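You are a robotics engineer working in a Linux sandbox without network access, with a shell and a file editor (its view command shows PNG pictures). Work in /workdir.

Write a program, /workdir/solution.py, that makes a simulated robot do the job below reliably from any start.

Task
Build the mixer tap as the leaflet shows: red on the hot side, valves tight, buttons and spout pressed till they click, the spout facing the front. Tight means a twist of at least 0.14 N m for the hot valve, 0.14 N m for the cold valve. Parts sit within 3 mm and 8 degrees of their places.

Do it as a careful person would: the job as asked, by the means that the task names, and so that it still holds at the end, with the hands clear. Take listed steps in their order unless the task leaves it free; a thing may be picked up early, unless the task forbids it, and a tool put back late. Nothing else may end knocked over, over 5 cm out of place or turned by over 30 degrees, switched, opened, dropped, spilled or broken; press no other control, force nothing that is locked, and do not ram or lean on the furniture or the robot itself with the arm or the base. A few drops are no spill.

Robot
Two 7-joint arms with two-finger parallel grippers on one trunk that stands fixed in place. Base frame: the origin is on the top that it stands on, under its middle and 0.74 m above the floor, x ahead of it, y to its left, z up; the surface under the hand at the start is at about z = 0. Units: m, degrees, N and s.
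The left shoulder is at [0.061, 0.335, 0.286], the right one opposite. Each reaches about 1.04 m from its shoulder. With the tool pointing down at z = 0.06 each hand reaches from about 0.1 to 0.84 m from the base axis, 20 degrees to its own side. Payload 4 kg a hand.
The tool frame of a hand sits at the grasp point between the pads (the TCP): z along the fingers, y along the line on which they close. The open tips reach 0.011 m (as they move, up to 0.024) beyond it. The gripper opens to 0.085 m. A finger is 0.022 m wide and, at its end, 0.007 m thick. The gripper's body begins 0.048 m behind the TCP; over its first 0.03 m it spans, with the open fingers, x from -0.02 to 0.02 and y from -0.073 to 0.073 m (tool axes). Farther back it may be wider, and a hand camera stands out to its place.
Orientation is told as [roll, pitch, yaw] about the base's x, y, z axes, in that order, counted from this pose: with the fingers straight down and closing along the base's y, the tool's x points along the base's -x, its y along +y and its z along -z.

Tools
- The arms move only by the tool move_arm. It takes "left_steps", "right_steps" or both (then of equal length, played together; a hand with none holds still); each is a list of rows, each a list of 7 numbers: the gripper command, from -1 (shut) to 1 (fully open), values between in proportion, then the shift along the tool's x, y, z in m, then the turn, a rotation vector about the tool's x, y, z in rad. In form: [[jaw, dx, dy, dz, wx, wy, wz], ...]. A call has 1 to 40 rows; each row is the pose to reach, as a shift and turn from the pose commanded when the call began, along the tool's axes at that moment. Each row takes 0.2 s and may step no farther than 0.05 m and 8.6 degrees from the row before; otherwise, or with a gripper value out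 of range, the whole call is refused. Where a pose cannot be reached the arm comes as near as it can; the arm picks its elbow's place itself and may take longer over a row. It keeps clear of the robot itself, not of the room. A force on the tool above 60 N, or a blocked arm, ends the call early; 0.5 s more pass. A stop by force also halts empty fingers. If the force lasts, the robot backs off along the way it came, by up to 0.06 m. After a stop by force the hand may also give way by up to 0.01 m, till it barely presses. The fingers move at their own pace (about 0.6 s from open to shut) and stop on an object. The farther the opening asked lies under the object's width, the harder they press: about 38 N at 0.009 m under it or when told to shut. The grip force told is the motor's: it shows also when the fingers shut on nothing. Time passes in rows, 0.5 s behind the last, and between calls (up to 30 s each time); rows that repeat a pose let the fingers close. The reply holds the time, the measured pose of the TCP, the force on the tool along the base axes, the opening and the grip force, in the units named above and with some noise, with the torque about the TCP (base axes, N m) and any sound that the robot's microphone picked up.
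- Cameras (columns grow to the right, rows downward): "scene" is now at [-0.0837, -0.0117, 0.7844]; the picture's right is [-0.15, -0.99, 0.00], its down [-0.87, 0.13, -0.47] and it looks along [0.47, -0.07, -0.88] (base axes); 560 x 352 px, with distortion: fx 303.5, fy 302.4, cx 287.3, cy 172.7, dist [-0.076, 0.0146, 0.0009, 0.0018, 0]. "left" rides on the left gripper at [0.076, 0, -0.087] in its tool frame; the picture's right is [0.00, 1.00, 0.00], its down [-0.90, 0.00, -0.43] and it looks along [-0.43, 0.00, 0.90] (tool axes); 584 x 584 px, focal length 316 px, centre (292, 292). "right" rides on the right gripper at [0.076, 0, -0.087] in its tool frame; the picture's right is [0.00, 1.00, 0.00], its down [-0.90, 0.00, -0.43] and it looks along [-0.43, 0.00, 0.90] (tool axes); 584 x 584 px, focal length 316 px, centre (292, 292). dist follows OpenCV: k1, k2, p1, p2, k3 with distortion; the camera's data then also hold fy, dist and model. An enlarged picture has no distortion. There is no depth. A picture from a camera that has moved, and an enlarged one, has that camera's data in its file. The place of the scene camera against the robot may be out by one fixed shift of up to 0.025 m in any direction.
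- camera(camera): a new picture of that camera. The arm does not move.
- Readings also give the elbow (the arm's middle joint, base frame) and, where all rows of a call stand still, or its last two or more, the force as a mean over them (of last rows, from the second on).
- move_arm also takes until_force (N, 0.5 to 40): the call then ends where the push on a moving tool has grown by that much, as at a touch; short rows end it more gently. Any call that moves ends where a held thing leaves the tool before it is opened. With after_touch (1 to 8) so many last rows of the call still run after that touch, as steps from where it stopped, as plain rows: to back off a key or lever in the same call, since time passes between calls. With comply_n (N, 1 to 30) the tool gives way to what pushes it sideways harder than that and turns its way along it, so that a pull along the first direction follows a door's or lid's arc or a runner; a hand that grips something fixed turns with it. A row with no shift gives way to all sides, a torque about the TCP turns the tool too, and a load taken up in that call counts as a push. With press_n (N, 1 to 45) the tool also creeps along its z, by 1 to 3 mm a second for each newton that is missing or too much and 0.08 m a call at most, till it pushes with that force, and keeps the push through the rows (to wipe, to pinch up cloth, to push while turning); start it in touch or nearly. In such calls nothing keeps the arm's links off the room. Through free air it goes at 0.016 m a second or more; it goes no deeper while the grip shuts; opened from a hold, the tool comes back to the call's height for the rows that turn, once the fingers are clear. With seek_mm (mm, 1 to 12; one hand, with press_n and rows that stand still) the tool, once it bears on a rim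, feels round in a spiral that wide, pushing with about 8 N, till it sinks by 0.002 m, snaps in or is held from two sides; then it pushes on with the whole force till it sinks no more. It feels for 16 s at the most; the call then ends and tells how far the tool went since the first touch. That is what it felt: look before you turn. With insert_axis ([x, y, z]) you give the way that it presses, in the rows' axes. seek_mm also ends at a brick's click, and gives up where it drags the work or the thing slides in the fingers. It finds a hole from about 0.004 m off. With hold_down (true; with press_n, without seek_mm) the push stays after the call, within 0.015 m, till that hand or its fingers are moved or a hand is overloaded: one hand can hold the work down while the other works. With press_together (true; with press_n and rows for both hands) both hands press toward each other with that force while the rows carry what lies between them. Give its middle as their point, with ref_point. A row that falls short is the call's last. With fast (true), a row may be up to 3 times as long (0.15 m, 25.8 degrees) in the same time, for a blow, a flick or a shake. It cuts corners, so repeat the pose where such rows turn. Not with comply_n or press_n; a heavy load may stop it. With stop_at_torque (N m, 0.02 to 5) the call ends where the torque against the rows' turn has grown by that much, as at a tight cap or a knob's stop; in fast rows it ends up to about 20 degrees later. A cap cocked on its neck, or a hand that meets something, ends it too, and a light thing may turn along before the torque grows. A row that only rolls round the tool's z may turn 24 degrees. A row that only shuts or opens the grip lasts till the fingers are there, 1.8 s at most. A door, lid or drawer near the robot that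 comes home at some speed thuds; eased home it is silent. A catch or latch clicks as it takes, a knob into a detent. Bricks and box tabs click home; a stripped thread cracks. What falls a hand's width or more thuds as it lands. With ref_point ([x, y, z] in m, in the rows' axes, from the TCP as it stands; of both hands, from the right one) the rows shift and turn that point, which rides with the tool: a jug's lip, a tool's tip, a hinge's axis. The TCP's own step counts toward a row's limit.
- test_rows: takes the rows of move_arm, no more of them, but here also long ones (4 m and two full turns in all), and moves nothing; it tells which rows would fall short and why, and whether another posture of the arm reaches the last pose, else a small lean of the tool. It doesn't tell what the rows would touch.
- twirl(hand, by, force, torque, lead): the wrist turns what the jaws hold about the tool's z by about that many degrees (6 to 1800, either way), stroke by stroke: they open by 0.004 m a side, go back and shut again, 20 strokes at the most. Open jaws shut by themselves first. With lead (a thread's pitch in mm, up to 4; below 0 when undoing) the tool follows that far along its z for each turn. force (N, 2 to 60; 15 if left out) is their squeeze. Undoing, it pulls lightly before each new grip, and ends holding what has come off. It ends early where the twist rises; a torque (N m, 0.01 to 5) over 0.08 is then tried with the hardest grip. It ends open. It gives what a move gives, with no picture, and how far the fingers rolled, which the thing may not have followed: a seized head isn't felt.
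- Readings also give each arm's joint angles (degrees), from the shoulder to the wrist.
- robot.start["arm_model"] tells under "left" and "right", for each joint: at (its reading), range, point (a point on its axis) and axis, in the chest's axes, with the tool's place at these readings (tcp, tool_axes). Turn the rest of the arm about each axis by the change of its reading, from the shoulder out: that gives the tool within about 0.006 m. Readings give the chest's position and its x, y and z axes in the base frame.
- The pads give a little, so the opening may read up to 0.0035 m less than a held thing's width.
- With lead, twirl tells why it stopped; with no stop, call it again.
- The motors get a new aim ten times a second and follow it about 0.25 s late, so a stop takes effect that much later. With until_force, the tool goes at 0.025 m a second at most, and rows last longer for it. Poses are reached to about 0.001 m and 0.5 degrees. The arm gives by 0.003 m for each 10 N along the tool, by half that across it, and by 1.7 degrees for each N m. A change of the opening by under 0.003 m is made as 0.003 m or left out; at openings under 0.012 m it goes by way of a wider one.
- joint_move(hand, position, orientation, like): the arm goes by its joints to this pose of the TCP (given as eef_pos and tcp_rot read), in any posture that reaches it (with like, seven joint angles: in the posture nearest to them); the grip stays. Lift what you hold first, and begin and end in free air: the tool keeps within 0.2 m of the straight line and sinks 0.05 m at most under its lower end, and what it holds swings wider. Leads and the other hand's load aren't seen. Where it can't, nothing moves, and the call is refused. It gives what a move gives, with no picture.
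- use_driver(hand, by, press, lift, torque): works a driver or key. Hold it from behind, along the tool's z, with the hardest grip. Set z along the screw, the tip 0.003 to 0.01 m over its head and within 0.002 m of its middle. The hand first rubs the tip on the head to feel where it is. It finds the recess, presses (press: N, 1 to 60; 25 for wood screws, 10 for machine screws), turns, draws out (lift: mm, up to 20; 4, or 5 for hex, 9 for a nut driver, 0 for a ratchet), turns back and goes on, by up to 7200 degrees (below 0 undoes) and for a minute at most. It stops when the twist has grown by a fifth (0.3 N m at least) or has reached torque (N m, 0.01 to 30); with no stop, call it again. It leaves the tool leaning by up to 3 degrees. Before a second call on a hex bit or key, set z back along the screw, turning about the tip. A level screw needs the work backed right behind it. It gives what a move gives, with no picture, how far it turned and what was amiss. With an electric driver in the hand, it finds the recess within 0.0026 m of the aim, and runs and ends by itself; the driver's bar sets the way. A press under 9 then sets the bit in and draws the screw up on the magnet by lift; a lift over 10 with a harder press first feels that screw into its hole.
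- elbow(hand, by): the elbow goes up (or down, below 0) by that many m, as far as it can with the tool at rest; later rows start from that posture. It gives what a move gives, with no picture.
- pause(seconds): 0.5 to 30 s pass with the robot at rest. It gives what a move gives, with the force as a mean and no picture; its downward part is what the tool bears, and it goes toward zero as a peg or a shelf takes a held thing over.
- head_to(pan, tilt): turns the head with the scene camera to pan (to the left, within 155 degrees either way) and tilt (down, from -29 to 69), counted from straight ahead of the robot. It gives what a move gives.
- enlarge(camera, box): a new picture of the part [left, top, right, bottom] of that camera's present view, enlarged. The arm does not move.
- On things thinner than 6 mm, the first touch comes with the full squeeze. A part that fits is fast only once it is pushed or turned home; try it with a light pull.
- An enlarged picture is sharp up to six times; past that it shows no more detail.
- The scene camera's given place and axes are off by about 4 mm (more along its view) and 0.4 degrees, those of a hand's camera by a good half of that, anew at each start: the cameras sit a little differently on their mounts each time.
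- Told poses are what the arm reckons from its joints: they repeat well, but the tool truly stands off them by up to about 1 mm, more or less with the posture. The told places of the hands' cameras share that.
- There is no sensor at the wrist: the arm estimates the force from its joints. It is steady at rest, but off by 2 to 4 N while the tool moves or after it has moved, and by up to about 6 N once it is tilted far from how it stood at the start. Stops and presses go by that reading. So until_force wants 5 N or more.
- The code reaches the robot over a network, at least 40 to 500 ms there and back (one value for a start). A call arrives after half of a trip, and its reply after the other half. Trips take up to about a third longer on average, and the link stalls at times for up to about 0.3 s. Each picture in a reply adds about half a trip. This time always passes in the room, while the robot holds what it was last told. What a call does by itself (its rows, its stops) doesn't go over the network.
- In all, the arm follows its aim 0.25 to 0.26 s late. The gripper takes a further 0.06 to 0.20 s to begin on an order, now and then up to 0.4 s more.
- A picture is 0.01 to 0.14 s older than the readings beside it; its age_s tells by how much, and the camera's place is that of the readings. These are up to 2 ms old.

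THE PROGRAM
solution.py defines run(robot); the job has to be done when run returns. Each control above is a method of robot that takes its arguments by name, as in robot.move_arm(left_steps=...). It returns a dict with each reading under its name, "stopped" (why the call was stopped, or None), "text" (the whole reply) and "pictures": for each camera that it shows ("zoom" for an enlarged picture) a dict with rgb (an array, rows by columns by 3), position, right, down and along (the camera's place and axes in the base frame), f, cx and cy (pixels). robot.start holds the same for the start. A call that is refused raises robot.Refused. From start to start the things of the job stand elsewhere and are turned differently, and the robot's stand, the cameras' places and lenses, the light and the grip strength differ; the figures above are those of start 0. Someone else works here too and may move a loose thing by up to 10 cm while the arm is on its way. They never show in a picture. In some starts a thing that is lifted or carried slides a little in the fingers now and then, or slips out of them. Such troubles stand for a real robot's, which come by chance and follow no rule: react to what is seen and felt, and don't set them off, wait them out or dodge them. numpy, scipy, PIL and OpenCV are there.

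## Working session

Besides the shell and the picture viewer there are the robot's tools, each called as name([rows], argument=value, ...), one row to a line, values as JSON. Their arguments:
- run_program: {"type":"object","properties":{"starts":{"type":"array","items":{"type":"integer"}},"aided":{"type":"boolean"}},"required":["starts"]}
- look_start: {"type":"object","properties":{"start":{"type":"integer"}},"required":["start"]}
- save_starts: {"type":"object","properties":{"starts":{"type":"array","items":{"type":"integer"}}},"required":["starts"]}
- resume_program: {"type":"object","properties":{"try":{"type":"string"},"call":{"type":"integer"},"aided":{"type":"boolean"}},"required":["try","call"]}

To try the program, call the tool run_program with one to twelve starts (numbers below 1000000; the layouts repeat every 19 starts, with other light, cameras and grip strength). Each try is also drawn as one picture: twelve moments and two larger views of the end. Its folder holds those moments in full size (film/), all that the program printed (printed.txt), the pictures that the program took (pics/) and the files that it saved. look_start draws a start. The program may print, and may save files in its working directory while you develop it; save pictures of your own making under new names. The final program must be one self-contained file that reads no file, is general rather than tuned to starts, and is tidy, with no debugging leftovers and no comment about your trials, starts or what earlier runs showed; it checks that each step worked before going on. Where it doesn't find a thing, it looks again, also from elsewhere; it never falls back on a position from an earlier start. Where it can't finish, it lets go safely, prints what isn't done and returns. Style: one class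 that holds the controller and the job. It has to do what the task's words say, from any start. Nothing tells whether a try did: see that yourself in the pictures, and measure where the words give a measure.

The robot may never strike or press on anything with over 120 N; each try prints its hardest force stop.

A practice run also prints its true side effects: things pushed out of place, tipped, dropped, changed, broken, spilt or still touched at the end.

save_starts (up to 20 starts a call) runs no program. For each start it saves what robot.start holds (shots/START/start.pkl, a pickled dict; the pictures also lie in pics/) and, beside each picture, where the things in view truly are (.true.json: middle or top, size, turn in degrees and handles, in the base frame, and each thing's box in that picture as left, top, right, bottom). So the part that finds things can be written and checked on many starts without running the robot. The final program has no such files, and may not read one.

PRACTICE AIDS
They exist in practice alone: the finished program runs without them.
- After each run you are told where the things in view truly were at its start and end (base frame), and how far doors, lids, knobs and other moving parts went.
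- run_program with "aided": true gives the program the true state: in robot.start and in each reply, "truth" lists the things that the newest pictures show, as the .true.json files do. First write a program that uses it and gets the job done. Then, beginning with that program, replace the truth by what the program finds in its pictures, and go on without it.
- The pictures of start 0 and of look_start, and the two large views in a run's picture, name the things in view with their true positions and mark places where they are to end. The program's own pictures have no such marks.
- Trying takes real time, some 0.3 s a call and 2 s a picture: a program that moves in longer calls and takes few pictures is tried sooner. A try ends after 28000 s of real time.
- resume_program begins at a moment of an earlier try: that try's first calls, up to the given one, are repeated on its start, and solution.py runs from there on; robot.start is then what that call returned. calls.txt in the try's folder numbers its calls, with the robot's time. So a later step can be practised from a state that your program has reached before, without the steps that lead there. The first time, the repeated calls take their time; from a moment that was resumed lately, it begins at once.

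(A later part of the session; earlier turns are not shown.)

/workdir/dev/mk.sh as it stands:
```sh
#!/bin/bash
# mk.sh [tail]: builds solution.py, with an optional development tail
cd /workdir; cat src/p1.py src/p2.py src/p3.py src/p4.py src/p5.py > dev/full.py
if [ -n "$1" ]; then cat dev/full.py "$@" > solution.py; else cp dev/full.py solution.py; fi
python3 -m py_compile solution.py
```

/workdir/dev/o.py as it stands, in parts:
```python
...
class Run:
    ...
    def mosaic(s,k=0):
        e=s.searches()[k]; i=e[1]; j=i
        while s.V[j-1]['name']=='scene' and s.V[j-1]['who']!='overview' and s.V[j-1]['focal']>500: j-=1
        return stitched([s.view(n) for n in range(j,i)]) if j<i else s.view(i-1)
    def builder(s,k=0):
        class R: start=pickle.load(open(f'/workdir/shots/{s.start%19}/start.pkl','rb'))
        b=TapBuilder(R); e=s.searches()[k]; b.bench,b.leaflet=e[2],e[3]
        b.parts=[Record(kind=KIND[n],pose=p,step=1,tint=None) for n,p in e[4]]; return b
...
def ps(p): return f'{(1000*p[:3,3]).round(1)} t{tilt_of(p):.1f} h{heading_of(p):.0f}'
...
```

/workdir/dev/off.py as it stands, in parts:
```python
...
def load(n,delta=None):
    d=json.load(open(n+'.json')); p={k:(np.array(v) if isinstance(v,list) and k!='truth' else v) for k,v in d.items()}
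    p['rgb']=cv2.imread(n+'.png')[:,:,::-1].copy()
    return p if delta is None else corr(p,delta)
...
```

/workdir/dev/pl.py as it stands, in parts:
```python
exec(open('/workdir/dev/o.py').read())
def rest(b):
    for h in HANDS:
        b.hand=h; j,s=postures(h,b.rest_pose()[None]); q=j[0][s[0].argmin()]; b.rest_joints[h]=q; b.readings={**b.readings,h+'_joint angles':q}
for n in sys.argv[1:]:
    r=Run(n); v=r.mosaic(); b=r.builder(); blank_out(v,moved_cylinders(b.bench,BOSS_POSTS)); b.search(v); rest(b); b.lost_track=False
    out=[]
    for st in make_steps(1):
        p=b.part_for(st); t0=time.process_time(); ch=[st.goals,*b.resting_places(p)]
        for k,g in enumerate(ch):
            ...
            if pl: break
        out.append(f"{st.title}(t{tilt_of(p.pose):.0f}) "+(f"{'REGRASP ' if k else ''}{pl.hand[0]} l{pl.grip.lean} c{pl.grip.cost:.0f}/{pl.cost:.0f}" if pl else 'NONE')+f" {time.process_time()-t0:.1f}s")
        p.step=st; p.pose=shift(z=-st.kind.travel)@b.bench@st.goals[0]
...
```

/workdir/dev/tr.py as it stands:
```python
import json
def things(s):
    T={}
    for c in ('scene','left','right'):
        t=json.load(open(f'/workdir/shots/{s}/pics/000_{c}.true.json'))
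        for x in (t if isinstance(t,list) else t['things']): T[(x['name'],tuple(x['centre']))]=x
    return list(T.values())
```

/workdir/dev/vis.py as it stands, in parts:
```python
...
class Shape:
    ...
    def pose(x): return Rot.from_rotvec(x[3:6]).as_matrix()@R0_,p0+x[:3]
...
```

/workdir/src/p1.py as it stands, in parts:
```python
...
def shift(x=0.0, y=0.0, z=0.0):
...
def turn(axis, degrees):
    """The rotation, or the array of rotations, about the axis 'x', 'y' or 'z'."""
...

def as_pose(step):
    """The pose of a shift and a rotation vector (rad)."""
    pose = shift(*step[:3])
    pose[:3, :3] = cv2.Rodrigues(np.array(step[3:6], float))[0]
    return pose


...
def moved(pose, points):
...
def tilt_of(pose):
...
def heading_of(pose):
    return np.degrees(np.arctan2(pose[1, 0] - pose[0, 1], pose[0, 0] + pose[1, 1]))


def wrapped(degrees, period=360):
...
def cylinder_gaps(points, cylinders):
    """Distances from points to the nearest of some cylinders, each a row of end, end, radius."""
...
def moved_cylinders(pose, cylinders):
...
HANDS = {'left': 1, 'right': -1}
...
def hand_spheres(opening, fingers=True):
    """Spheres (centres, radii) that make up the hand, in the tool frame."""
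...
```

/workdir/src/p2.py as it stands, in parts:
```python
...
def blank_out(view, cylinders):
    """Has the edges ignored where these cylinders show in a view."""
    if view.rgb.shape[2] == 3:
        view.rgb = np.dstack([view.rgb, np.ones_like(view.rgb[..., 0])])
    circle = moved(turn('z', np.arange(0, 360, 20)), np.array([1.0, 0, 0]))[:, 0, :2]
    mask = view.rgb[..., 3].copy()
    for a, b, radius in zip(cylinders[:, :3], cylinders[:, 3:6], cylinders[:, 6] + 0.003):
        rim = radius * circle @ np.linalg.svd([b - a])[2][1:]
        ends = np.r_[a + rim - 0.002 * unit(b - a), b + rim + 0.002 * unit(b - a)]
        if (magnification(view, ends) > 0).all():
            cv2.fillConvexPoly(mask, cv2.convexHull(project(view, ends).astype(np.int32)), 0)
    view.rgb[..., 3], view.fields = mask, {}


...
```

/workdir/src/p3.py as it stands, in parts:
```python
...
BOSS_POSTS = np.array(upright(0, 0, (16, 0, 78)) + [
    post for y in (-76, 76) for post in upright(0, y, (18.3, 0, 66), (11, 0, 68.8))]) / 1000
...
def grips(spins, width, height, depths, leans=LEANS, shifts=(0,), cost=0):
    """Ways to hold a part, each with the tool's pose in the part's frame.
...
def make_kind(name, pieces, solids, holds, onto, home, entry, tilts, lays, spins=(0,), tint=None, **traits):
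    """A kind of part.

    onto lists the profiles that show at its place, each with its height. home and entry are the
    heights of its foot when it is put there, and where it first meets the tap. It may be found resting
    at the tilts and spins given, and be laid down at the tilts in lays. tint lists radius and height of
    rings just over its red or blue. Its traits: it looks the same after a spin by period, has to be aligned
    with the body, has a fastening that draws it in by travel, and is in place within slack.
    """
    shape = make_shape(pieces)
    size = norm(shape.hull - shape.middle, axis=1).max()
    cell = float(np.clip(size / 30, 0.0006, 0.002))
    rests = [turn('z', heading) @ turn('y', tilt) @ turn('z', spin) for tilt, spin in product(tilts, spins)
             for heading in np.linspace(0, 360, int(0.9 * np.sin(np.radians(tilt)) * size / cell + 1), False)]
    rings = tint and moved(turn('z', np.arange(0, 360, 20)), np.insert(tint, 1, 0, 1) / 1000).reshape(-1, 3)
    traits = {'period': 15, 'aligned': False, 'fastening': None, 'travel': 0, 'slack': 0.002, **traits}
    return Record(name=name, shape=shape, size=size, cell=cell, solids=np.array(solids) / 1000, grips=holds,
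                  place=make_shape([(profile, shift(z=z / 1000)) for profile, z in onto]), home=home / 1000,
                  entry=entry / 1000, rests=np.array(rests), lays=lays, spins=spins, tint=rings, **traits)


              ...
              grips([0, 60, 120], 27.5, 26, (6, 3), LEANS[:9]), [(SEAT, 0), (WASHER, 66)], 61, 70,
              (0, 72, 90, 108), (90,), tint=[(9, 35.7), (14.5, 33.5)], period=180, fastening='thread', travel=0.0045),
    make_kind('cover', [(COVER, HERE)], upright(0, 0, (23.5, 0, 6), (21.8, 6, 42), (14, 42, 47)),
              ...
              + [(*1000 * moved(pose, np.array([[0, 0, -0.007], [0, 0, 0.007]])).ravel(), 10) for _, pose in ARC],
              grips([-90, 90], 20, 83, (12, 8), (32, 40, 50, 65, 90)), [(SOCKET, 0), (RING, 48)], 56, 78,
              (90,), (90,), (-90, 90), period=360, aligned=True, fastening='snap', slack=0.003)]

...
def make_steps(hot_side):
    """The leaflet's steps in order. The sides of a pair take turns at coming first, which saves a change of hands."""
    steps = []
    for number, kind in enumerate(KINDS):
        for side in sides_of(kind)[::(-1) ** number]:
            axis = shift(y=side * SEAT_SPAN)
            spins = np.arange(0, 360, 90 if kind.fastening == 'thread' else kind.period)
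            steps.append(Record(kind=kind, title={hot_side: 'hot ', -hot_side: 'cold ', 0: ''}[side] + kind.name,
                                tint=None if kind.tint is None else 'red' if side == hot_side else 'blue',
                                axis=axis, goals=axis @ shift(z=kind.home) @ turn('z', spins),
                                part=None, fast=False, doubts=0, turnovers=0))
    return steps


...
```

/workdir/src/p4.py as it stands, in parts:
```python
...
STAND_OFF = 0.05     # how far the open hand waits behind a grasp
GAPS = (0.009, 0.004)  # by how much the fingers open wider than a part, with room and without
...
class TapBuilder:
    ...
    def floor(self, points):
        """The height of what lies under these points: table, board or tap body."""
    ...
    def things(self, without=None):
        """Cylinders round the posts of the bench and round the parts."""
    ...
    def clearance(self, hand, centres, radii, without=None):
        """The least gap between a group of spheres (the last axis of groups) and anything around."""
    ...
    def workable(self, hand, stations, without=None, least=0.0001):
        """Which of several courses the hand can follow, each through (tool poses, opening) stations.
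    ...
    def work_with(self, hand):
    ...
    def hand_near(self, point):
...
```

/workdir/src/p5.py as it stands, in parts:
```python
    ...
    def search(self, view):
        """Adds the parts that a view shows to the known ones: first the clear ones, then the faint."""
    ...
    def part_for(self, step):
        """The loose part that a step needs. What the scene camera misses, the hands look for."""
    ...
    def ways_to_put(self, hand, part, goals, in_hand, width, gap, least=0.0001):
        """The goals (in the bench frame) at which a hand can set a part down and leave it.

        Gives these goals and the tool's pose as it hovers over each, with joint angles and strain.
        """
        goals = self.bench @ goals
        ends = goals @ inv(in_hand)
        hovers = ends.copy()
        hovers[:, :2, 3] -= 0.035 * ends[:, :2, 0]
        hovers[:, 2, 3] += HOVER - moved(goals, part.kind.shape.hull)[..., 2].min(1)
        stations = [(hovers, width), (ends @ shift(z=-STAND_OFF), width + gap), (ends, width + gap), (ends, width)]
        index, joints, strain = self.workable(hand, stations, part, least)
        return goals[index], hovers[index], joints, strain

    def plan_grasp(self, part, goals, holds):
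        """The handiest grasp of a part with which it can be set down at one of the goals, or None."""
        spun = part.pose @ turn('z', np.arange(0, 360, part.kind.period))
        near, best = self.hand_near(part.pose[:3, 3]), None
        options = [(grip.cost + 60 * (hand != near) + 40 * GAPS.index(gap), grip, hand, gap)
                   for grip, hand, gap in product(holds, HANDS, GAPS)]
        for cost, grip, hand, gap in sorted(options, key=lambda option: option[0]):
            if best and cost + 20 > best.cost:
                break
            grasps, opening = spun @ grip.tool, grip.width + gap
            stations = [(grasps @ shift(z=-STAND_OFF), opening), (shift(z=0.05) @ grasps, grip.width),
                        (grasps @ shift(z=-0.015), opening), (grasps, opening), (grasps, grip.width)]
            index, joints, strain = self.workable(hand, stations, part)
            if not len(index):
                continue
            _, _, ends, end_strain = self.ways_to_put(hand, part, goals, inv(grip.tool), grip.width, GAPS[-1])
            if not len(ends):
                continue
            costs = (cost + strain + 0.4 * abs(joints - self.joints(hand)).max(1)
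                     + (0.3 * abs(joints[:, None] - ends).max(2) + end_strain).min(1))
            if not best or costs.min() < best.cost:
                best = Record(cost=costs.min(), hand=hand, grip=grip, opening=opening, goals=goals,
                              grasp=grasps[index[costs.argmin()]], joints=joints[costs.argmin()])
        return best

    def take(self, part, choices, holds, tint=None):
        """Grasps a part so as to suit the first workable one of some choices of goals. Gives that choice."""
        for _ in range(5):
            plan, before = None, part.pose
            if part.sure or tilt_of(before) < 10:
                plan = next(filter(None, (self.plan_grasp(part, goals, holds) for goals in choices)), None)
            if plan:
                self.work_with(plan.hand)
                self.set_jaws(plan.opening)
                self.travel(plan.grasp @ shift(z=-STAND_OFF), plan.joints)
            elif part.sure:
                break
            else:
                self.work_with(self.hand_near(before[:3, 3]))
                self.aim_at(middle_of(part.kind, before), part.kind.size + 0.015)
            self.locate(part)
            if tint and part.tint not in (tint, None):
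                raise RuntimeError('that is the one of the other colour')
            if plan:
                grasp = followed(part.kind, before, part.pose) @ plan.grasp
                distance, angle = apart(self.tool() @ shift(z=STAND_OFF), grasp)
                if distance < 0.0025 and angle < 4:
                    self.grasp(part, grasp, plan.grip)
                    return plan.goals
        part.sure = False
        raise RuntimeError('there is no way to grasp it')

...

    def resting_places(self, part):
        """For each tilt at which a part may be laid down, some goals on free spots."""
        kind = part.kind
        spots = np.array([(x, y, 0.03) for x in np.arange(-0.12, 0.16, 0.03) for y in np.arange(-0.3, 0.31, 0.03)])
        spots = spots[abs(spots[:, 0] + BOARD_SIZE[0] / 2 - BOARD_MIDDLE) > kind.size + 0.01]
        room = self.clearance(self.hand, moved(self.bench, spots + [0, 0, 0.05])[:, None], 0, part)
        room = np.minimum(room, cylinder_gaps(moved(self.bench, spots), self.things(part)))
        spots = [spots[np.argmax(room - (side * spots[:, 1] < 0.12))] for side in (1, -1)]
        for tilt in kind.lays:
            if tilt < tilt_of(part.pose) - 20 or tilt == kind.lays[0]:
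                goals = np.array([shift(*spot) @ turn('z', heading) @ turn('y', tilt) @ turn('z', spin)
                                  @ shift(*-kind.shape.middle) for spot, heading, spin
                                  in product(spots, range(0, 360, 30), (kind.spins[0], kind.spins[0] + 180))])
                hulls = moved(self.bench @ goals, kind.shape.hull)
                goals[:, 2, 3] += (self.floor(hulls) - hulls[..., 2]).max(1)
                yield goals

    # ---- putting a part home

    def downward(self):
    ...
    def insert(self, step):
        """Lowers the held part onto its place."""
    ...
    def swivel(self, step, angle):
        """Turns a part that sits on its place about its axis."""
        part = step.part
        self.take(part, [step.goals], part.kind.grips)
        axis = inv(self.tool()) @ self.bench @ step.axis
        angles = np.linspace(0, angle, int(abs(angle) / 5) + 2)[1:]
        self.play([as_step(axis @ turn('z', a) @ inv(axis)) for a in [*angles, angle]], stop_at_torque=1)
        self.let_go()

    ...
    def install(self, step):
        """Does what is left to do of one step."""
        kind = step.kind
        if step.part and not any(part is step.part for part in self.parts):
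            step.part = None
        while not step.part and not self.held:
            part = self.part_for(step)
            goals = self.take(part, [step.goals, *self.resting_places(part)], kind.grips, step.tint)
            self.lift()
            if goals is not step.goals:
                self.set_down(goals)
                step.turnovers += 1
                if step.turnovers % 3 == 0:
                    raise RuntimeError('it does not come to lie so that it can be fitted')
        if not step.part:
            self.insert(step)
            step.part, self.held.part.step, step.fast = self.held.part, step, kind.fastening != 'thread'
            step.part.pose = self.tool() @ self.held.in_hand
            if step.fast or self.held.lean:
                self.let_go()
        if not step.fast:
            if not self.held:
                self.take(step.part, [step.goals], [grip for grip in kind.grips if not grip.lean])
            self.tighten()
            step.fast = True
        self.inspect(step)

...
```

```bash
cd /workdir; cat > dev/pl2.py <<'E'
exec(open('/workdir/dev/pl.py').read().split('for n in sys')[0])
r=Run(sys.argv[1]); v=r.mosaic(); b=r.builder(); blank_out(v,moved_cylinders(b.bench,BOSS_POSTS)); b.search(v); rest(b); b.lost_track=False
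for st in make_steps(1):
    p=b.part_for(st)
    if st.title==sys.argv[2]: break
    p.step=st; p.pose=shift(z=-st.kind.travel)@b.bench@st.goals[0]
print(ps(b.bench),ps(p.pose),p.pose[:3,:3])
spun = p.pose @ turn('z', np.arange(0, 360, p.kind.period))
for hand in HANDS:
  for g in p.kind.grips:
    gr=spun@g.tool; op=g.width+0.004
    stations = [(gr @ shift(z=-STAND_OFF), op), (shift(z=0.05) @ gr, g.width),(gr @ shift(z=-0.015), op), (gr, op), (gr, g.width)]
    ok=gr[:,2,2]<0.1
    if not ok.any(): continue
    cl=np.min([b.clearance(hand,moved(t,hand_spheres(o)[0]),hand_spheres(o)[1],p) for t,o in stations],0)[ok].max()
    i,j,s=b.workable(hand,stations,p)
    ends=b.bench@st.goals@g.tool; c2=b.clearance(hand,moved(ends,hand_spheres(op)[0]),hand_spheres(op)[1],p).max()
    w=b.ways_to_put(hand,p,st.goals,inv(g.tool),g.width,0.004)
    own=(cylinder_gaps(moved(g.tool,hand_spheres(op)[0]),p.kind.solids)-hand_spheres(op)[1]).min()
    if cl>-0.003: print(hand,g.lean,g.cost,'pick clear %.1f n %d'%(1000*cl,len(i)),'put clear %.1f n %d'%(1000*c2,len(w[0])),'own %.1f'%(1000*own))
E
export OPENBLAS_NUM_THREADS=1; python3 dev/pl2.py 009_start0 spout; python3 dev/pl2.py 009_start16 'cold cover' | awk '{print}' | head -50; grep -n "spout" dev/e7.py | head -30
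```

```text
[263.6  -9.7   0. ] t0.0 h-0 [358.9 133.4  24. ] t88.9 h-179 [[-1.    0.03 -0.02]
 [ 0.02 -0.02 -1.  ]
 [-0.03 -1.    0.02]]
left 40 85.0 pick clear -0.5 n 0 put clear 37.8 n 0 own 2.1
left 50 100.0 pick clear -0.0 n 0 put clear 9.0 n 0 own 2.0
left 65 97.5 pick clear -2.3 n 0 put clear 8.2 n 0 own 2.0
left 65 122.5 pick clear 1.3 n 5 put clear 12.1 n 0 own 2.0
left -65 97.5 pick clear -2.3 n 0 put clear 1.5 n 0 own 2.0
left -65 122.5 pick clear 1.3 n 5 put clear 5.2 n 0 own 2.0
left -50 100.0 pick clear -0.0 n 0 put clear 9.0 n 0 own 2.0
left -40 85.0 pick clear -0.5 n 0 put clear 37.8 n 3 own 2.1
right 40 85.0 pick clear -0.5 n 0 put clear 45.3 n 0 own 2.1
right 50 100.0 pick clear -0.0 n 0 put clear 32.4 n 0 own 2.0
right 65 97.5 pick clear -2.3 n 0 put clear 8.2 n 0 own 2.0
right 65 122.5 pick clear 1.3 n 10 put clear 12.1 n 0 own 2.0
right -65 97.5 pick clear -2.3 n 0 put clear 1.5 n 0 own 2.0
right -65 122.5 pick clear 1.3 n 10 put clear 5.2 n 0 own 2.0
right -50 100.0 pick clear -0.0 n 0 put clear 25.3 n 0 own 2.0
right -40 85.0 pick clear -0.5 n 0 put clear 41.4 n 0 own 2.1
[266.1 -10.2   0. ] t0.0 h0 [ 165.2 -296.1   24.8] t89.1 h-173 [[-0.02  0.12 -0.99]
 [-0.   -0.99 -0.12]
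 [-1.    0.    0.02]]
left -135 135.0 pick clear 2.9 n 10 put clear -201.2 n 0 own 3.7
left -135 160.0 pick clear 6.3 n 10 put clear -204.7 n 0 own 3.7
left -125 135.0 pick clear 3.3 n 0 put clear -158.3 n 0 own 3.7
left -125 160.0 pick clear 7.2 n 6 put clear -161.2 n 0 own 3.7
left -115 135.0 pick clear 4.0 n 8 put clear -109.8 n 0 own 3.7
left -115 160.0 pick clear 8.3 n 14 put clear -111.9 n 0 own 3.7
left -90 135.0 pick clear -0.3 n 0 put clear -26.0 n 0 own 3.7
left -90 160.0 pick clear 0.2 n 3 put clear -26.0 n 0 own 3.7
left 90 160.0 pick clear -1.0 n 0 put clear 7.5 n 0 own 3.7
left 115 135.0 pick clear -2.5 n 0 put clear -109.8 n 0 own 3.7
left 115 160.0 pick clear 1.4 n 6 put clear -111.9 n 0 own 3.7
left 125 135.0 pick clear 3.3 n 0 put clear -158.3 n 0 own 3.7
left 125 160.0 pick clear 7.2 n 6 put clear -161.2 n 0 own 3.7
left 135 135.0 pick clear 2.9 n 10 put clear -201.2 n 0 own 3.7
left 135 160.0 pick clear 6.3 n 10 put clear -204.7 n 0 own 3.7
right -135 135.0 pick clear 5.7 n 27 put clear -201.2 n 0 own 3.7
right -135 160.0 pick clear 9.0 n 27 put clear -204.7 n 0 own 3.7
right -125 135.0 pick clear 5.8 n 10 put clear -158.3 n 0 own 3.7
right -125 160.0 pick clear 8.7 n 27 put clear -161.2 n 0 own 3.7
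right -115 135.0 pick clear 6.3 n 0 put clear -109.8 n 0 own 3.7
right -115 160.0 pick clear 8.5 n 8 put clear -111.9 n 0 own 3.7
right -90 135.0 pick clear -0.3 n 0 put clear -26.0 n 0 own 3.7
right -90 160.0 pick clear 0.2 n 0 put clear -26.0 n 0 own 3.7
right 90 160.0 pick clear -1.0 n 0 put clear 7.5 n 0 own 3.7
right 115 135.0 pick clear -2.5 n 0 put clear -109.8 n 0 own 3.7
right 115 160.0 pick clear 1.4 n 8 put clear -111.9 n 0 own 3.7
right 125 135.0 pick clear 3.3 n 9 put clear -158.3 n 0 own 3.7
right 125 160.0 pick clear 7.2 n 25 put clear -161.2 n 0 own 3.7
right 135 135.0 pick clear 5.7 n 23 put clear -201.2 n 0 own 3.7
right 135 160.0 pick clear 9.3 n 22 put clear -204.7 n 0 own 3.7
```

```bash
cd /workdir; python3 - <<'E'
s=open('src/p5.py').read()
a=s.index("    def plan_grasp(self"); b=s.index("            if plan:\n                self.work_with(plan.hand)")
s=s[:a]+'''    def plan_grasp(self, part, pose, goals, holds, hurried=False):
        """The handiest grasp of a part at this pose with which it can be set down at one of the goals, or None."""
        spun = pose @ turn('z', np.arange(0, 360, part.kind.period))
        near, best = self.hand_near(pose[:3, 3]), None
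        options = [(grip.cost + 60 * (hand != near) + 40 * GAPS.index(gap), grip, hand, gap)
                   for grip, hand, gap in product(holds, HANDS, GAPS)]
        for cost, grip, hand, gap in sorted(options, key=lambda option: option[0]):
            if best and (hurried or cost + 20 > best.cost):
                break
            grasps, opening = spun @ grip.tool, grip.width + gap
            stations = [(grasps @ shift(z=-STAND_OFF), opening), (shift(z=0.05) @ grasps, grip.width),
                        (grasps @ shift(z=-0.015), opening), (grasps, opening), (grasps, grip.width)]
            index, joints, strain = self.workable(hand, stations, part)
            if not len(index):
                continue
            _, _, ends, end_strain = self.ways_to_put(hand, part, goals, inv(grip.tool), grip.width, GAPS[-1])
            if not len(ends):
                continue
            costs = (cost + strain + 0.4 * abs(joints - self.joints(hand)).max(1)
                     + (0.3 * abs(joints[:, None] - ends).max(2) + end_strain).min(1))
            if not best or costs.min() < best.cost:
                best = Record(cost=costs.min(), hand=hand, grip=grip, opening=opening, goals=goals,
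                              grasp=grasps[index[costs.argmin()]], joints=joints[costs.argmin()])
        return best

    def plan_for(self, part, goals, holds):
        """A grasp that leads to one of the goals, or else to a resting place from which one does."""
        plan = self.plan_grasp(part, part.pose, goals, holds)
        if plan or part.step or not part.sure:
            return plan
        for places in self.resting_places(part):
            if self.plan_grasp(part, part.pose, places, holds, True):
                useful = [bool(self.plan_grasp(part, self.bench @ place, goals, holds, True)) for place in places]
                plan = self.plan_grasp(part, part.pose, places[useful], holds)
                if plan:
                    return plan

    def take(self, part, goals, holds, tint=None):
        """Grasps a part so as to suit some goals, or else some resting places. Gives the ones it suits."""
        for _ in range(5):
            before = part.pose
            plan = self.plan_for(part, goals, holds) if part.sure or tilt_of(before) < 10 else None
'''+s[b:]
a=s.index("    def resting_places(self"); b=s.index("    # ---- putting a part home")
s=s[:a]+'''    def resting_places(self, part):
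        """For each tilt at which a part may be laid down, some goals on a free spot at either side."""
        kind = part.kind
        grid = np.mgrid[0.03:0.3:0.02, -0.48:0.49:0.02, 0.03:0.04].reshape(3, -1).T
        spots = moved(self.bench, grid)
        level = np.ptp(self.floor(spots[:, None] + (kind.size + 0.005) * CIRCLE), axis=1) == 0
        room = np.minimum(self.clearance(self.hand, spots[:, None] + [0, 0, 0.12], 0, part),
                          cylinder_gaps(spots, self.things(part)))
        merit = level * np.minimum(room, kind.size + 0.05) - 0.05 * abs(grid[:, 1])
        spots = [grid[np.argmax(merit - (side * grid[:, 1] < 0.1))] for side in (1, -1)]
        for tilt in kind.lays:
            goals = np.array([shift(*spot) @ turn('z', heading) @ turn('y', tilt) @ turn('z', spin)
                              @ shift(*-kind.shape.middle) for spot, heading, spin
                              in product(spots, range(0, 360, 45), (kind.spins[0], kind.spins[0] + 180))])
            hulls = moved(self.bench @ goals, kind.shape.hull)
            goals[:, 2, 3] += (self.floor(hulls) - hulls[..., 2]).max(1)
            yield goals

'''+s[b:]
s=s.replace("self.take(part, [step.goals], part.kind.grips)","self.take(part, step.goals, part.kind.grips)")
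s=s.replace("self.take(part, [step.goals, *self.resting_places(part)], kind.grips, step.tint)","self.take(part, step.goals, kind.grips, step.tint)")
s=s.replace("self.take(step.part, [step.goals], [grip","self.take(step.part, step.goals, [grip")
open('src/p5.py','w').write(s)
s=open('src/p2.py').read()
s=s.replace("""    circle = moved(turn('z', np.arange(0, 360, 20)), np.array([1.0, 0, 0]))[:, 0, :2]
""","").replace("rim = radius * circle @ np.linalg.svd([b - a])[2][1:]","rim = radius * CIRCLE[:, :2] @ np.linalg.svd([b - a])[2][1:]")
open('src/p2.py','w').write(s)
s=open('src/p1.py').read()
s=s.replace("""def as_pose(step):""","""CIRCLE = turn('z', np.arange(0, 360, 20))[:, :3, 0]


def as_pose(step):""")
open('src/p1.py','w').write(s)
s=open('src/p3.py').read()
s=s.replace("grips([-90, 90], 20, 83, (12, 8), (32, 40, 50, 65, 90))","grips([-90, 90], 20, 83, (10, 6, 3), (32, 40, 50, 65, 90))")
s=s.replace("rings = tint and moved(turn('z', np.arange(0, 360, 20)), np.insert(tint, 1, 0, 1) / 1000).reshape(-1, 3)","rings = tint and np.concatenate([radius * CIRCLE + [0, 0, z] for radius, z in tint]) / 1000")
open('src/p3.py','w').write(s)
s=open('dev/pl.py').read()
a=s.index("ch=[st.goals"); b=s.index("        out.append")
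s=s[:a]+"p.sure=True; pl=b.plan_for(p,st.goals,p.kind.grips); k=pl and pl.goals is not st.goals\n"+s[b:]
s=s.replace("        out.append","        if not pl or k or pl.cost>100: out.append")
open('dev/pl.py','w').write(s)
E
export OPENBLAS_NUM_THREADS=1; (python3 dev/pl.py 009_start0 009_start1 009_start10 010_start4 010_start7 010_start13 & python3 dev/pl.py 009_start16 010_start2 010_start3 010_start14 010_start15 010_start17; wait)
```

```text
009_start16 hot cover(t86) l l80 c120/197 0.7s; cold cover(t89) REGRASP r l-135 c135/175 9.8s; spout(t89) REGRASP l l50 c100/144 11.0s
010_start2 cold handle(t44) l l0 c0/115 0.4s; spout(t91) l l40 c85/176 0.4s
010_start3 spout(t90) l l40 c85/175 0.4s
010_start14 hot handle(t46) l l32 c78/159 0.9s; spout(t88) l l40 c85/183 0.5s
010_start15 hot cover(t175) REGRASP l l135 c135/193 12.0s; spout(t90) l l40 c85/175 0.3s
010_start17 spout(t88) l l40 c85/183 0.5s
009_start0 hot handle(t45) l l-20 c60/124 0.6s; spout(t89) REGRASP l l50 c100/144 11.0s
009_start1 hot cover(t84) l l-65 c98/162 0.3s; cold handle(t0) r l-20 c60/111 0.3s; spout(t90) REGRASP l l50 c100/144 10.1s
009_start10 hot cover(t90) l l80 c120/230 1.0s; cold cover(t13) r l-45 c68/116 0.7s; hot handle(t43) l l-32 c103/144 0.3s; spout(t89) REGRASP l l50 c100/144 10.8s
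010_start4 spout(t89) REGRASP l l50 c100/145 10.9s
010_start7 spout(t90) l l40 c85/175 0.3s
010_start13 spout(t90) l l40 c85/185 0.5s
```

```bash
cd /workdir; export OPENBLAS_NUM_THREADS=1; python3 dev/pl2.py 009_start0 spout;  python3 dev/pl2.py 010_start4 spout | head -20; grep -n -i "lean\|spout" dev/e[4-7].py | head -40
```

```text
[263.6  -9.7   0. ] t0.0 h-0 [358.9 133.4  24. ] t88.9 h-179 [[-1.    0.03 -0.02]
 [ 0.02 -0.02 -1.  ]
 [-0.03 -1.    0.02]]
left 40 60.0 pick clear -1.8 n 0 put clear 38.8 n 0 own 2.0
left 40 85.0 pick clear 0.9 n 0 put clear 36.8 n 0 own 2.0
left 40 110.0 pick clear 2.8 n 0 put clear 35.3 n 0 own 2.0
left 50 75.0 pick clear -1.6 n 0 put clear 10.0 n 0 own 2.0
left 50 100.0 pick clear 1.5 n 5 put clear 8.0 n 0 own 2.0
left 50 125.0 pick clear 3.8 n 5 put clear 6.6 n 0 own 2.0
left 65 97.5 pick clear -0.5 n 0 put clear 10.2 n 0 own 2.0
left 65 122.5 pick clear 3.1 n 5 put clear 12.0 n 0 own 2.0
left 65 147.5 pick clear 5.9 n 5 put clear 10.4 n 0 own 2.0
left -65 97.5 pick clear -0.5 n 0 put clear 3.3 n 0 own 2.0
left -65 122.5 pick clear 3.1 n 5 put clear 7.1 n 0 own 2.0
left -65 147.5 pick clear 5.9 n 5 put clear 10.0 n 0 own 2.0
left -50 75.0 pick clear -1.6 n 0 put clear 10.0 n 0 own 2.0
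left -50 100.0 pick clear 1.5 n 5 put clear 8.0 n 0 own 2.0
left -50 125.0 pick clear 3.8 n 5 put clear 6.6 n 0 own 2.0
left -40 60.0 pick clear -1.8 n 0 put clear 38.8 n 3 own 2.0
left -40 85.0 pick clear 0.9 n 0 put clear 36.8 n 3 own 2.0
left -40 110.0 pick clear 2.8 n 0 put clear 35.3 n 2 own 2.0
left -32 73.0 pick clear -2.1 n 0 put clear 45.6 n 4 own 2.0
left -32 98.0 pick clear -0.5 n 0 put clear 45.2 n 4 own 2.0
right 40 60.0 pick clear -1.8 n 0 put clear 43.6 n 0 own 2.0
right 40 85.0 pick clear 0.9 n 9 put clear 45.2 n 0 own 2.0
right 40 110.0 pick clear 2.8 n 9 put clear 45.0 n 0 own 2.0
right 50 75.0 pick clear -1.6 n 0 put clear 30.7 n 0 own 2.0
right 50 100.0 pick clear 1.5 n 11 put clear 34.2 n 0 own 2.0
right 50 125.0 pick clear 3.8 n 11 put clear 36.9 n 0 own 2.0
right 65 97.5 pick clear -0.5 n 0 put clear 10.2 n 0 own 2.0
right 65 122.5 pick clear 3.1 n 10 put clear 14.0 n 0 own 2.0
right 65 147.5 pick clear 5.9 n 10 put clear 17.0 n 0 own 2.0
right -65 97.5 pick clear -0.5 n 0 put clear 3.3 n 0 own 2.0
right -65 122.5 pick clear 3.1 n 10 put clear 7.1 n 0 own 2.0
right -65 147.5 pick clear 5.9 n 10 put clear 10.0 n 0 own 2.0
right -50 75.0 pick clear -1.6 n 0 put clear 23.3 n 0 own 2.0
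right -50 100.0 pick clear 1.5 n 11 put clear 27.2 n 0 own 2.0
right -50 125.0 pick clear 3.8 n 11 put clear 30.2 n 0 own 2.0
right -40 60.0 pick clear -1.8 n 0 put clear 39.4 n 0 own 2.0
right -40 85.0 pick clear 0.9 n 9 put clear 43.4 n 0 own 2.0
right -40 110.0 pick clear 2.8 n 9 put clear 45.0 n 0 own 2.0
right -32 73.0 pick clear -2.1 n 0 put clear 45.6 n 9 own 2.0
right -32 98.0 pick clear -0.5 n 0 put clear 45.2 n 8 own 2.0
[264.1  -9.4   0.1] t0.0 h-0 [359.9 134.1  23.7] t88.8 h-179 [[-1.    0.03 -0.02]
 [ 0.02 -0.02 -1.  ]
 [-0.04 -1.    0.02]]
left 40 60.0 pick clear -2.2 n 0 put clear 38.7 n 0 own 2.0
left 40 85.0 pick clear 0.5 n 0 put clear 36.7 n 0 own 2.0
left 40 110.0 pick clear 2.4 n 0 put clear 35.2 n 0 own 2.0
left 50 75.0 pick clear -2.0 n 0 put clear 9.8 n 0 own 2.0
left 50 100.0 pick clear 1.1 n 5 put clear 7.8 n 0 own 2.0
left 50 125.0 pick clear 3.4 n 5 put clear 6.3 n 0 own 2.0
left 65 97.5 pick clear -0.9 n 0 put clear 10.2 n 0 own 2.0
left 65 122.5 pick clear 2.7 n 5 put clear 11.7 n 0 own 2.0
left 65 147.5 pick clear 5.5 n 5 put clear 10.0 n 0 own 2.0
left -65 97.5 pick clear -0.9 n 0 put clear 3.3 n 0 own 2.0
left -65 122.5 pick clear 2.7 n 5 put clear 7.1 n 0 own 2.0
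left -65 147.5 pick clear 5.5 n 5 put clear 10.0 n 0 own 2.0
left -50 75.0 pick clear -2.0 n 0 put clear 9.8 n 0 own 2.0
left -50 100.0 pick clear 1.1 n 5 put clear 7.8 n 0 own 2.0
left -50 125.0 pick clear 3.4 n 5 put clear 6.3 n 0 own 2.0
left -40 60.0 pick clear -2.2 n 0 put clear 38.7 n 3 own 2.0
left -40 85.0 pick clear 0.5 n 0 put clear 36.7 n 3 own 2.0
dev/e4.py:65:    pick(b,h,T('spout ring'),0.014,0.048,90,'ring')
dev/e4.py:71:    b.go(h,p+[0,0,0.16],R,w=0.042,hold=1); shot(b,h,G,0.1,'spouta'); b.go(h,p-0.04*R[:,2],R); exact(b,h,p,R,step=0.01); brief(b,h,'spout at'); b.grip(h,0); brief(b,h,'grip')
dev/e4.py:72:    b.go(h,p+[0,0,0.05],R,step=0.01); b.go(h,p+[0,0,0.24],R,hold=1); brief(b,h,'up'); b.pic(h,'spouth'); print([t for t in b.last['truth'] if t['name']=='spout'])
dev/e4.py:74:    b.go(h,p+[0.0,0,0.12],R); brief(b,h,'turned'); exact(b,h,p+[0,0,0.01],R,step=0.02); brief(b,h,'over'); b.pic(h,'spouto'); tell(b,'',O-[0.04,0,0])
dev/e4.py:75:    pp=b.pic('scene'); c=proj(pp,O+[0,0,0.1]); b.zoom('scene',[c[0]-47,c[1]-30,c[0]+47,c[1]+30],'spouts')
dev/e4.py:78:    b.grip(h,0.045); b.go(h,b.pos(h)-0.06*R[:,2],R); b.pic(h,'spoutp');tell(b,'',O-[0.04,0,0])
dev/e5.py:63:    pick(b,h,T('spout ring'),0.014,0.048,-90,'ring')
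dev/e5.py:67:        aim(b,h,G+[0.03,0,0],0.26,y,pt); shot(b,h,G+[0.04,-0.01,0],0.115,f'spoutv{k}')
dev/e5.py:69:    b.go(h,p+[0,0,0.13],R,w=0.042,hold=1); b.go(h,p-0.04*R[:,2],R,hold=1); b.pic(h,'spouta'); exact(b,h,p,R,step=0.01); brief(b,h,'spout at'); b.grip(h,0); brief(b,h,'grip')
dev/e5.py:70:    b.go(h,p+[0,0,0.05],R,step=0.01); b.go(h,p+[0,0,0.24],R,hold=1); brief(b,h,'up'); b.pic(h,'spouth'); print([t for t in b.last['truth'] if t['name']=='spout'])
dev/e5.py:72:    jm(b,h,p+[0.0,0,0.12],R); exact(b,h,p+[0,0,0.015],R,step=0.02); brief(b,h,'over'); b.pic(h,'spouto'); shot(b,h,O+[0,0,0.1],0.05,'spoutoz'); tell(b,'',O-[0.04,0,0])
dev/e5.py:73:    b.up(robot.head_to(pan=0,tilt=62)); pp=b.pic('scene'); c=proj(pp,O+[0,0,0.1]); b.zoom('scene',[c[0]-47,c[1]-30,c[0]+47,c[1]+30],'spouts')
dev/e5.py:78:    b.grip(h,0.045); b.go(h,b.pos(h)-0.06*R[:,2],R); b.pic(h,'spoutp');tell(b,'',O-[0.04,0,0])
```

```bash
cd /workdir; sed -n 60,80p dev/e5.py; grep -n "spout" runs/00[78]*/printed.txt | cut -c1-330 | head -30; cat > /tmp/q.py <<'E'
exec(open('/workdir/dev/o.py').read())
for s in range(19):
    T=true_things(s); O=[t for t in T if 'body' in t['name']][0]['centre']; sp=[t for t in T if t['name']=='spout'][0]
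    print(s,np.round(1000*np.array(O)),np.round(1000*(np.array(sp['centre'])-O)),sp['tilt'],sp['yaw'])
E
python3 /tmp/q.py
```

```text
    home(b,'left',[0.40,0.38,0.3],90); home(b,'right',[0.40,-0.3,0.3],-90)
    h='right'; x=calib(b,h,O); e=x[6:8]; O=O+np.r_[e,0]
    T=lambda n,s=1:np.array(truth(robot,n,s)['centre'][:2])+e
    pick(b,h,T('spout ring'),0.014,0.048,-90,'ring')
    put(b,h,O[:2],0.050,0.048,-90,'ring',0.04);leave(b,h,0.062,'ring',O+[0,0,0.06])
    G=O+[0.0905,0.059,0.03]
    for k,(y,pt) in enumerate(((-90,25),(-90,0),(-30,0))):
        aim(b,h,G+[0.03,0,0],0.26,y,pt); shot(b,h,G+[0.04,-0.01,0],0.115,f'spoutv{k}')
    R=down(-90,50); p=G-R[:,2]*0.012
    b.go(h,p+[0,0,0.13],R,w=0.042,hold=1); b.go(h,p-0.04*R[:,2],R,hold=1); b.pic(h,'spouta'); exact(b,h,p,R,step=0.01); brief(b,h,'spout at'); b.grip(h,0); brief(b,h,'grip')
    b.go(h,p+[0,0,0.05],R,step=0.01); b.go(h,p+[0,0,0.24],R,hold=1); brief(b,h,'up'); b.pic(h,'spouth'); print([t for t in b.last['truth'] if t['name']=='spout'])
    R=down(90,-40); G=O+[0,0,0.078+0.083]; p=G-R[:,2]*0.012
    jm(b,h,p+[0.0,0,0.12],R); exact(b,h,p+[0,0,0.015],R,step=0.02); brief(b,h,'over'); b.pic(h,'spouto'); shot(b,h,O+[0,0,0.1],0.05,'spoutoz'); tell(b,'',O-[0.04,0,0])
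    b.up(robot.head_to(pan=0,tilt=62)); pp=b.pic('scene'); c=proj(pp,O+[0,0,0.1]); b.zoom('scene',[c[0]-47,c[1]-30,c[0]+47,c[1]+30],'spouts')
    b.go(h,p-[0,0,0.025],R,step=0.003,until_force=7); brief(b,h,'down'); print('   miss mm',(b.pos(h)-p).round(4)*1e3)
    for f in (10,18,26,34):
        b.up(robot.move_arm(right_steps=[[-1,0,0,0,0,0,0]]*8,press_n=f,insert_axis=[float(v) for v in R.T@[0,0,-1]])); brief(b,h,'press'); print('   miss mm',(b.pos(h)-p).round(4)*1e3)
        if 'heard' in b.last['text']: break
    b.grip(h,0.045); b.go(h,b.pos(h)-0.06*R[:,2],R); b.pic(h,'spoutp');tell(b,'',O-[0.04,0,0])
0 [265. -10.  45.] [135.  47. -15.] 90 20.0
1 [265. -10.  45.] [135.  47. -15.] 90 20.0
2 [315.  90.  45.] [135.  47. -15.] 90 20.0
3 [315.  90.  45.] [135.  47. -15.] 90 20.0
4 [265. -10.  45.] [135.  47. -15.] 90 20.0
5 [315.  40.  45.] [135.  47. -15.] 90 20.0
6 [315.  40.  45.] [135.  47. -15.] 90 20.0
7 [315.  90.  45.] [135.  47. -15.] 90 20.0
8 [315.  90.  45.] [135.  47. -15.] 90 20.0
9 [315. -60.  45.] [135.  47. -15.] 90 20.0
10 [265. -10.  45.] [135.  47. -15.] 90 20.0
11 [315.  40.  45.] [135.  47. -15.] 90 20.0
12 [265. -60.  45.] [135.  47. -15.] 90 20.0
13 [315.  40.  45.] [135.  47. -15.] 90 20.0
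14 [315.  40.  45.] [135.  47. -15.] 90 20.0
15 [315.  90.  45.] [135.  47. -15.] 90 20.0
16 [265. -10.  45.] [135.  47. -15.] 90 20.0
17 [315.  40.  45.] [135.  47. -15.] 90 20.0
18 [265. -10.  45.] [135.  47. -15.] 90 20.0
```

```bash
cd /workdir; grep -h "spout\|turned\|over\b" runs/006_start12/printed.txt | cut -c1-260 | head -12; cat > dev/pl3.py <<'E'
exec(open('/workdir/dev/pl.py').read().split('for n in sys')[0])
r=Run('009_start0'); b=r.builder(); rest(b)
for ox,oy in product((.265,.315),(-.06,-.01,.04,.09)):
    b.bench=shift(ox,oy); b.parts=[]
    for st in make_steps(1)[:-1]: b.parts.append(Record(kind=st.kind,step=st,pose=shift(z=-st.kind.travel)@b.bench@st.goals[0]))
    st=make_steps(1)[-1]; P=b.bench@shift(.0905,.143,.03); P[:3,:3]=[[-1,0,0],[0,0,-1],[0,-1,0]]
    p=Record(kind=st.kind,step=None,pose=P,sure=True); b.parts.append(p)
    pl=b.plan_grasp(p,P,st.goals,p.kind.grips)
    print(ox,oy,pl and (pl.hand,pl.grip.lean,pl.grip.cost,round(pl.cost),pl.joints.round()))
E
export OPENBLAS_NUM_THREADS=1; python3 dev/pl3.py
```

```text
ring over r 38.4 [0.2656, -0.059, 0.1118] [0.3, 0.2, -90.0] F [-1.6, 0.0, -1.3] op 0.0476 37.3 J [58, 22, 7, 123, -5, 35, 42]
   TRUE [('spout ring', [0.264, -0.061, 0.055], -175.0, 0), ('tap body', [0.265, -0.06, 0.045], -90.0, 0)]
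spout at r 59.7 [0.3562, -0.0099, 0.0376] [0.1, 50.0, -89.8] F [2.4, 3.3, 0.4] op 0.0416 0.1 J [40, 56, 34, 134, -106, 78, 175]
[{'name': 'spout', 'centre': [0.399, -0.013, 0.269], 'size': [0.027, 0.114, 0.19], 'yaw': 22.0, 'tilt': 90, 'foot_top_z': [0.256, 0.283]}]
    jm(b,h,p+[0.0,0,0.12],R); exact(b,h,p+[0,0,0.015],R,step=0.02); brief(b,h,'over'); b.pic(h,'spouto'); shot(b,h,O+[0,0,0.1],0.05,'spoutoz'); tell(b,'',O-[0.04,0,0])
0.265 -0.06 None
0.265 -0.01 ('right', -32, 73.0, 229, array([ -2.,  54., -18., 133.,  73., -45.,  12.]))
0.265 0.04 ('left', 40, 60.0, 162, array([60., 61.,  0., 73., 22., 92., 21.]))
0.265 0.09 ('left', 40, 60.0, 154, array([58., 57.,  0., 84., 24., 85., 20.]))
0.315 -0.06 ('right', 40, 60.0, 209, array([  7.,  45.,   0., 126., -90.,  49., -12.]))
0.315 -0.01 ('right', 40, 60.0, 204, array([ 15.,  46.,   0., 124., -96.,  48., -14.]))
0.315 0.04 ('left', 40, 60.0, 159, array([56., 64.,  0., 65., 25., 95., 26.]))
0.315 0.09 ('left', 40, 60.0, 149, array([53., 60.,  0., 77., 27., 88., 24.]))
```

```bash
cd /workdir; python3 - <<'E'
s=open('src/p1.py').read()
s=s.replace("np.arctan2(pose[1, 0] - pose[0, 1], pose[0, 0] + pose[1, 1])","np.arctan2(pose[..., 1, 0] - pose[..., 0, 1], pose[..., 0, 0] + pose[..., 1, 1])")
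open('src/p1.py','w').write(s)
s=open('src/p3.py').read()
s=s.replace("""            spins = np.arange(0, 360, 90 if kind.fastening == 'thread' else kind.period)
""","")
s=s.replace("goals=axis @ shift(z=kind.home) @ turn('z', spins),","goals=axis @ shift(z=kind.home) @ turn('z', kind.headings),")
s=s.replace("""    return Record(name=name, shape=shape""","""    traits.setdefault('headings', np.arange(0, 360, traits['period']))
    return Record(name=name, shape=shape""")
s=s.replace("period=180, fastening='thread', travel=0.0045)","period=180, headings=(0, 90, 180, 270),\n              fastening='thread', travel=0.0045)")
s=s.replace("period=360, aligned=True, fastening='snap', slack=0.003)","period=360, headings=(0, -20, 20, -40, 40), aligned=True,\n              fastening='snap', slack=0.003)")
s=s.replace("""Its traits: it looks the same after a spin by period, has to be aligned
    with the body, has a fastening that draws it in by travel, and is in place within slack.""","""Its traits: it looks the same after a spin by period, may be put on at
    some headings, has to end aligned with the body, has a fastening that draws it in by travel, and
    is in place within slack.""")
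open('src/p3.py','w').write(s)
s=open('src/p5.py').read()
s=s.replace("""        goals = self.bench @ goals
        ends = goals""","""        askew = part.kind.aligned * (tilt_of(goals) < 1) * abs(wrapped(heading_of(goals), part.kind.period))
        goals = self.bench @ goals
        ends = goals""")
s=s.replace("return goals[index], hovers[index], joints, strain","return goals[index], hovers[index], joints, strain + 7 * askew[index]")
open('src/p5.py','w').write(s)
s=open('dev/pl3.py').read()
s+='''    if pl:
        e,h,j,sn=b.ways_to_put(pl.hand,p,st.goals,inv(pl.grip.tool),0.02,0.004); k=(abs(j-pl.joints).max(1)+sn).argmin(); print('    put',heading_of(e[k]).round(),j[k].round())
        p.pose=e[k]@turn('z',5); p.step=st; q=b.plan_grasp(p,p.pose,st.goals[:1],p.kind.grips); print('    swivel',q and (q.hand,q.grip.lean,round(q.cost),q.joints.round()))
'''
open('dev/pl3.py','w').write(s)
E
export OPENBLAS_NUM_THREADS=1; python3 dev/pl3.py; python3 - <<'E'
import pickle
s=pickle.load(open('/workdir/shots/0/start.pkl','rb'))
m=s['arm_model']['left']
print({k:(v if k!='joints' else [j['range'] for j in v]) for k,v in m.items()} if isinstance(m,dict) else m)
E
```

```text
0.265 -0.06 ('right', 40, 60.0, 341, array([  8.,  45.,   0., 135., -98.,  50.,  -1.]))
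    put 20.0 [-49.  27. -79. 127. -19.  44.  96.]
    swivel ('right', -32, 84, array([75., 31.,  0., 97., 20., 79., 31.]))
0.265 -0.01 ('right', -32, 73.0, 229, array([ -2.,  54., -18., 133.,  73., -45.,  12.]))
    put 0.0 [ 41.   4.   0. 126. 136. -36.  82.]
    swivel ('right', 32, 79, array([ 29.,   8.,   0., 134., -53.,  37., 109.]))
0.265 0.04 ('left', 40, 60.0, 162, array([60., 61.,  0., 73., 22., 92., 21.]))
    put 0.0 [  80.   43.   21.   73.    5.  101. -150.]
    swivel ('left', -32, 82, array([65., 39.,  0., 81., 10., 90., 17.]))
0.265 0.09 ('left', 40, 60.0, 154, array([58., 57.,  0., 84., 24., 85., 20.]))
    put 0.0 [  81.   37.   24.   84.    6.   95. -148.]
    swivel ('left', -32, 82, array([63., 34.,  0., 91., 11., 85., 18.]))
0.315 -0.06 ('right', 40, 60.0, 209, array([  7.,  45.,   0., 126., -90.,  49., -12.]))
    put 0.0 [-58.  26. -86. 131. -21.  31.  83.]
    swivel ('right', 32, 71, array([ 15.,  11.,   0., 129., -48.,  45., 117.]))
0.315 -0.01 ('right', 40, 60.0, 204, array([ 15.,  46.,   0., 124., -96.,  48., -14.]))
    put 0.0 [-34.  14. -62. 130. -46.  34. 101.]
    swivel ('right', 32, 72, array([ 24.,  13.,   0., 127., -50.,  41., 110.]))
0.315 0.04 ('left', 40, 60.0, 159, array([56., 64.,  0., 65., 25., 95., 26.]))
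    put 0.0 [  74.   45.   20.   68.    8.  102. -146.]
    swivel ('left', 32, 74, array([ 21.,   8.,   0., 133., -54.,  36., 108.]))
0.315 0.09 ('left', 40, 60.0, 149, array([53., 60.,  0., 77., 27., 88., 24.]))
    put 0.0 [  74.   40.   22.   79.    9.   96. -144.]
    swivel ('left', 32, 77, array([ 10.,   7.,   0., 135., -51.,  41., 115.]))
{'at': [15.07, 35.17, -26.85, 58.33, 15.03, 89.54, 142.32], 'range': [[-175.0, 175.0], [-126.0, 126.0], [-175.0, 175.0], [2.0, 145.0], [-175.0, 175.0], [-117.0, 117.0], [-175.0, 175.0]], 'point': [[0.06, 0.33, -0.1283], [0.0614, 0.3352, 0.0], [0.1801, 0.3098, 0.172], [0.2933, 0.2735, 0.3457], [0.4545, 0.1412, 0.3456], [0.5382, 0.0763, 0.3447], [0.538, 0.0761, 0.1773]], 'axis': [[0.0, 0.0, -1.0], [0.26, 0.9656, 0.0], [0.5561, -0.1497, 0.8175], [0.5885, 0.7655, -0.2602], [0.7914, -0.6112, -0.0082], [0.6112, 0.7914, -0.0008], [-0.0006, -0.0006, -1.0]], 'slides': [False, False, False, False, False, False, False], 'tcp': [0.5379, 0.076, 0.0352], 'tool_axes': [[-1.0, 0.0001, 0.0006], [0.0001, 1.0, -0.0006], [-0.0006, -0.0006, -1.0]]}
```

```bash
cd /workdir; dev/mk.sh dev/log.py
```

```text
(no output)
```

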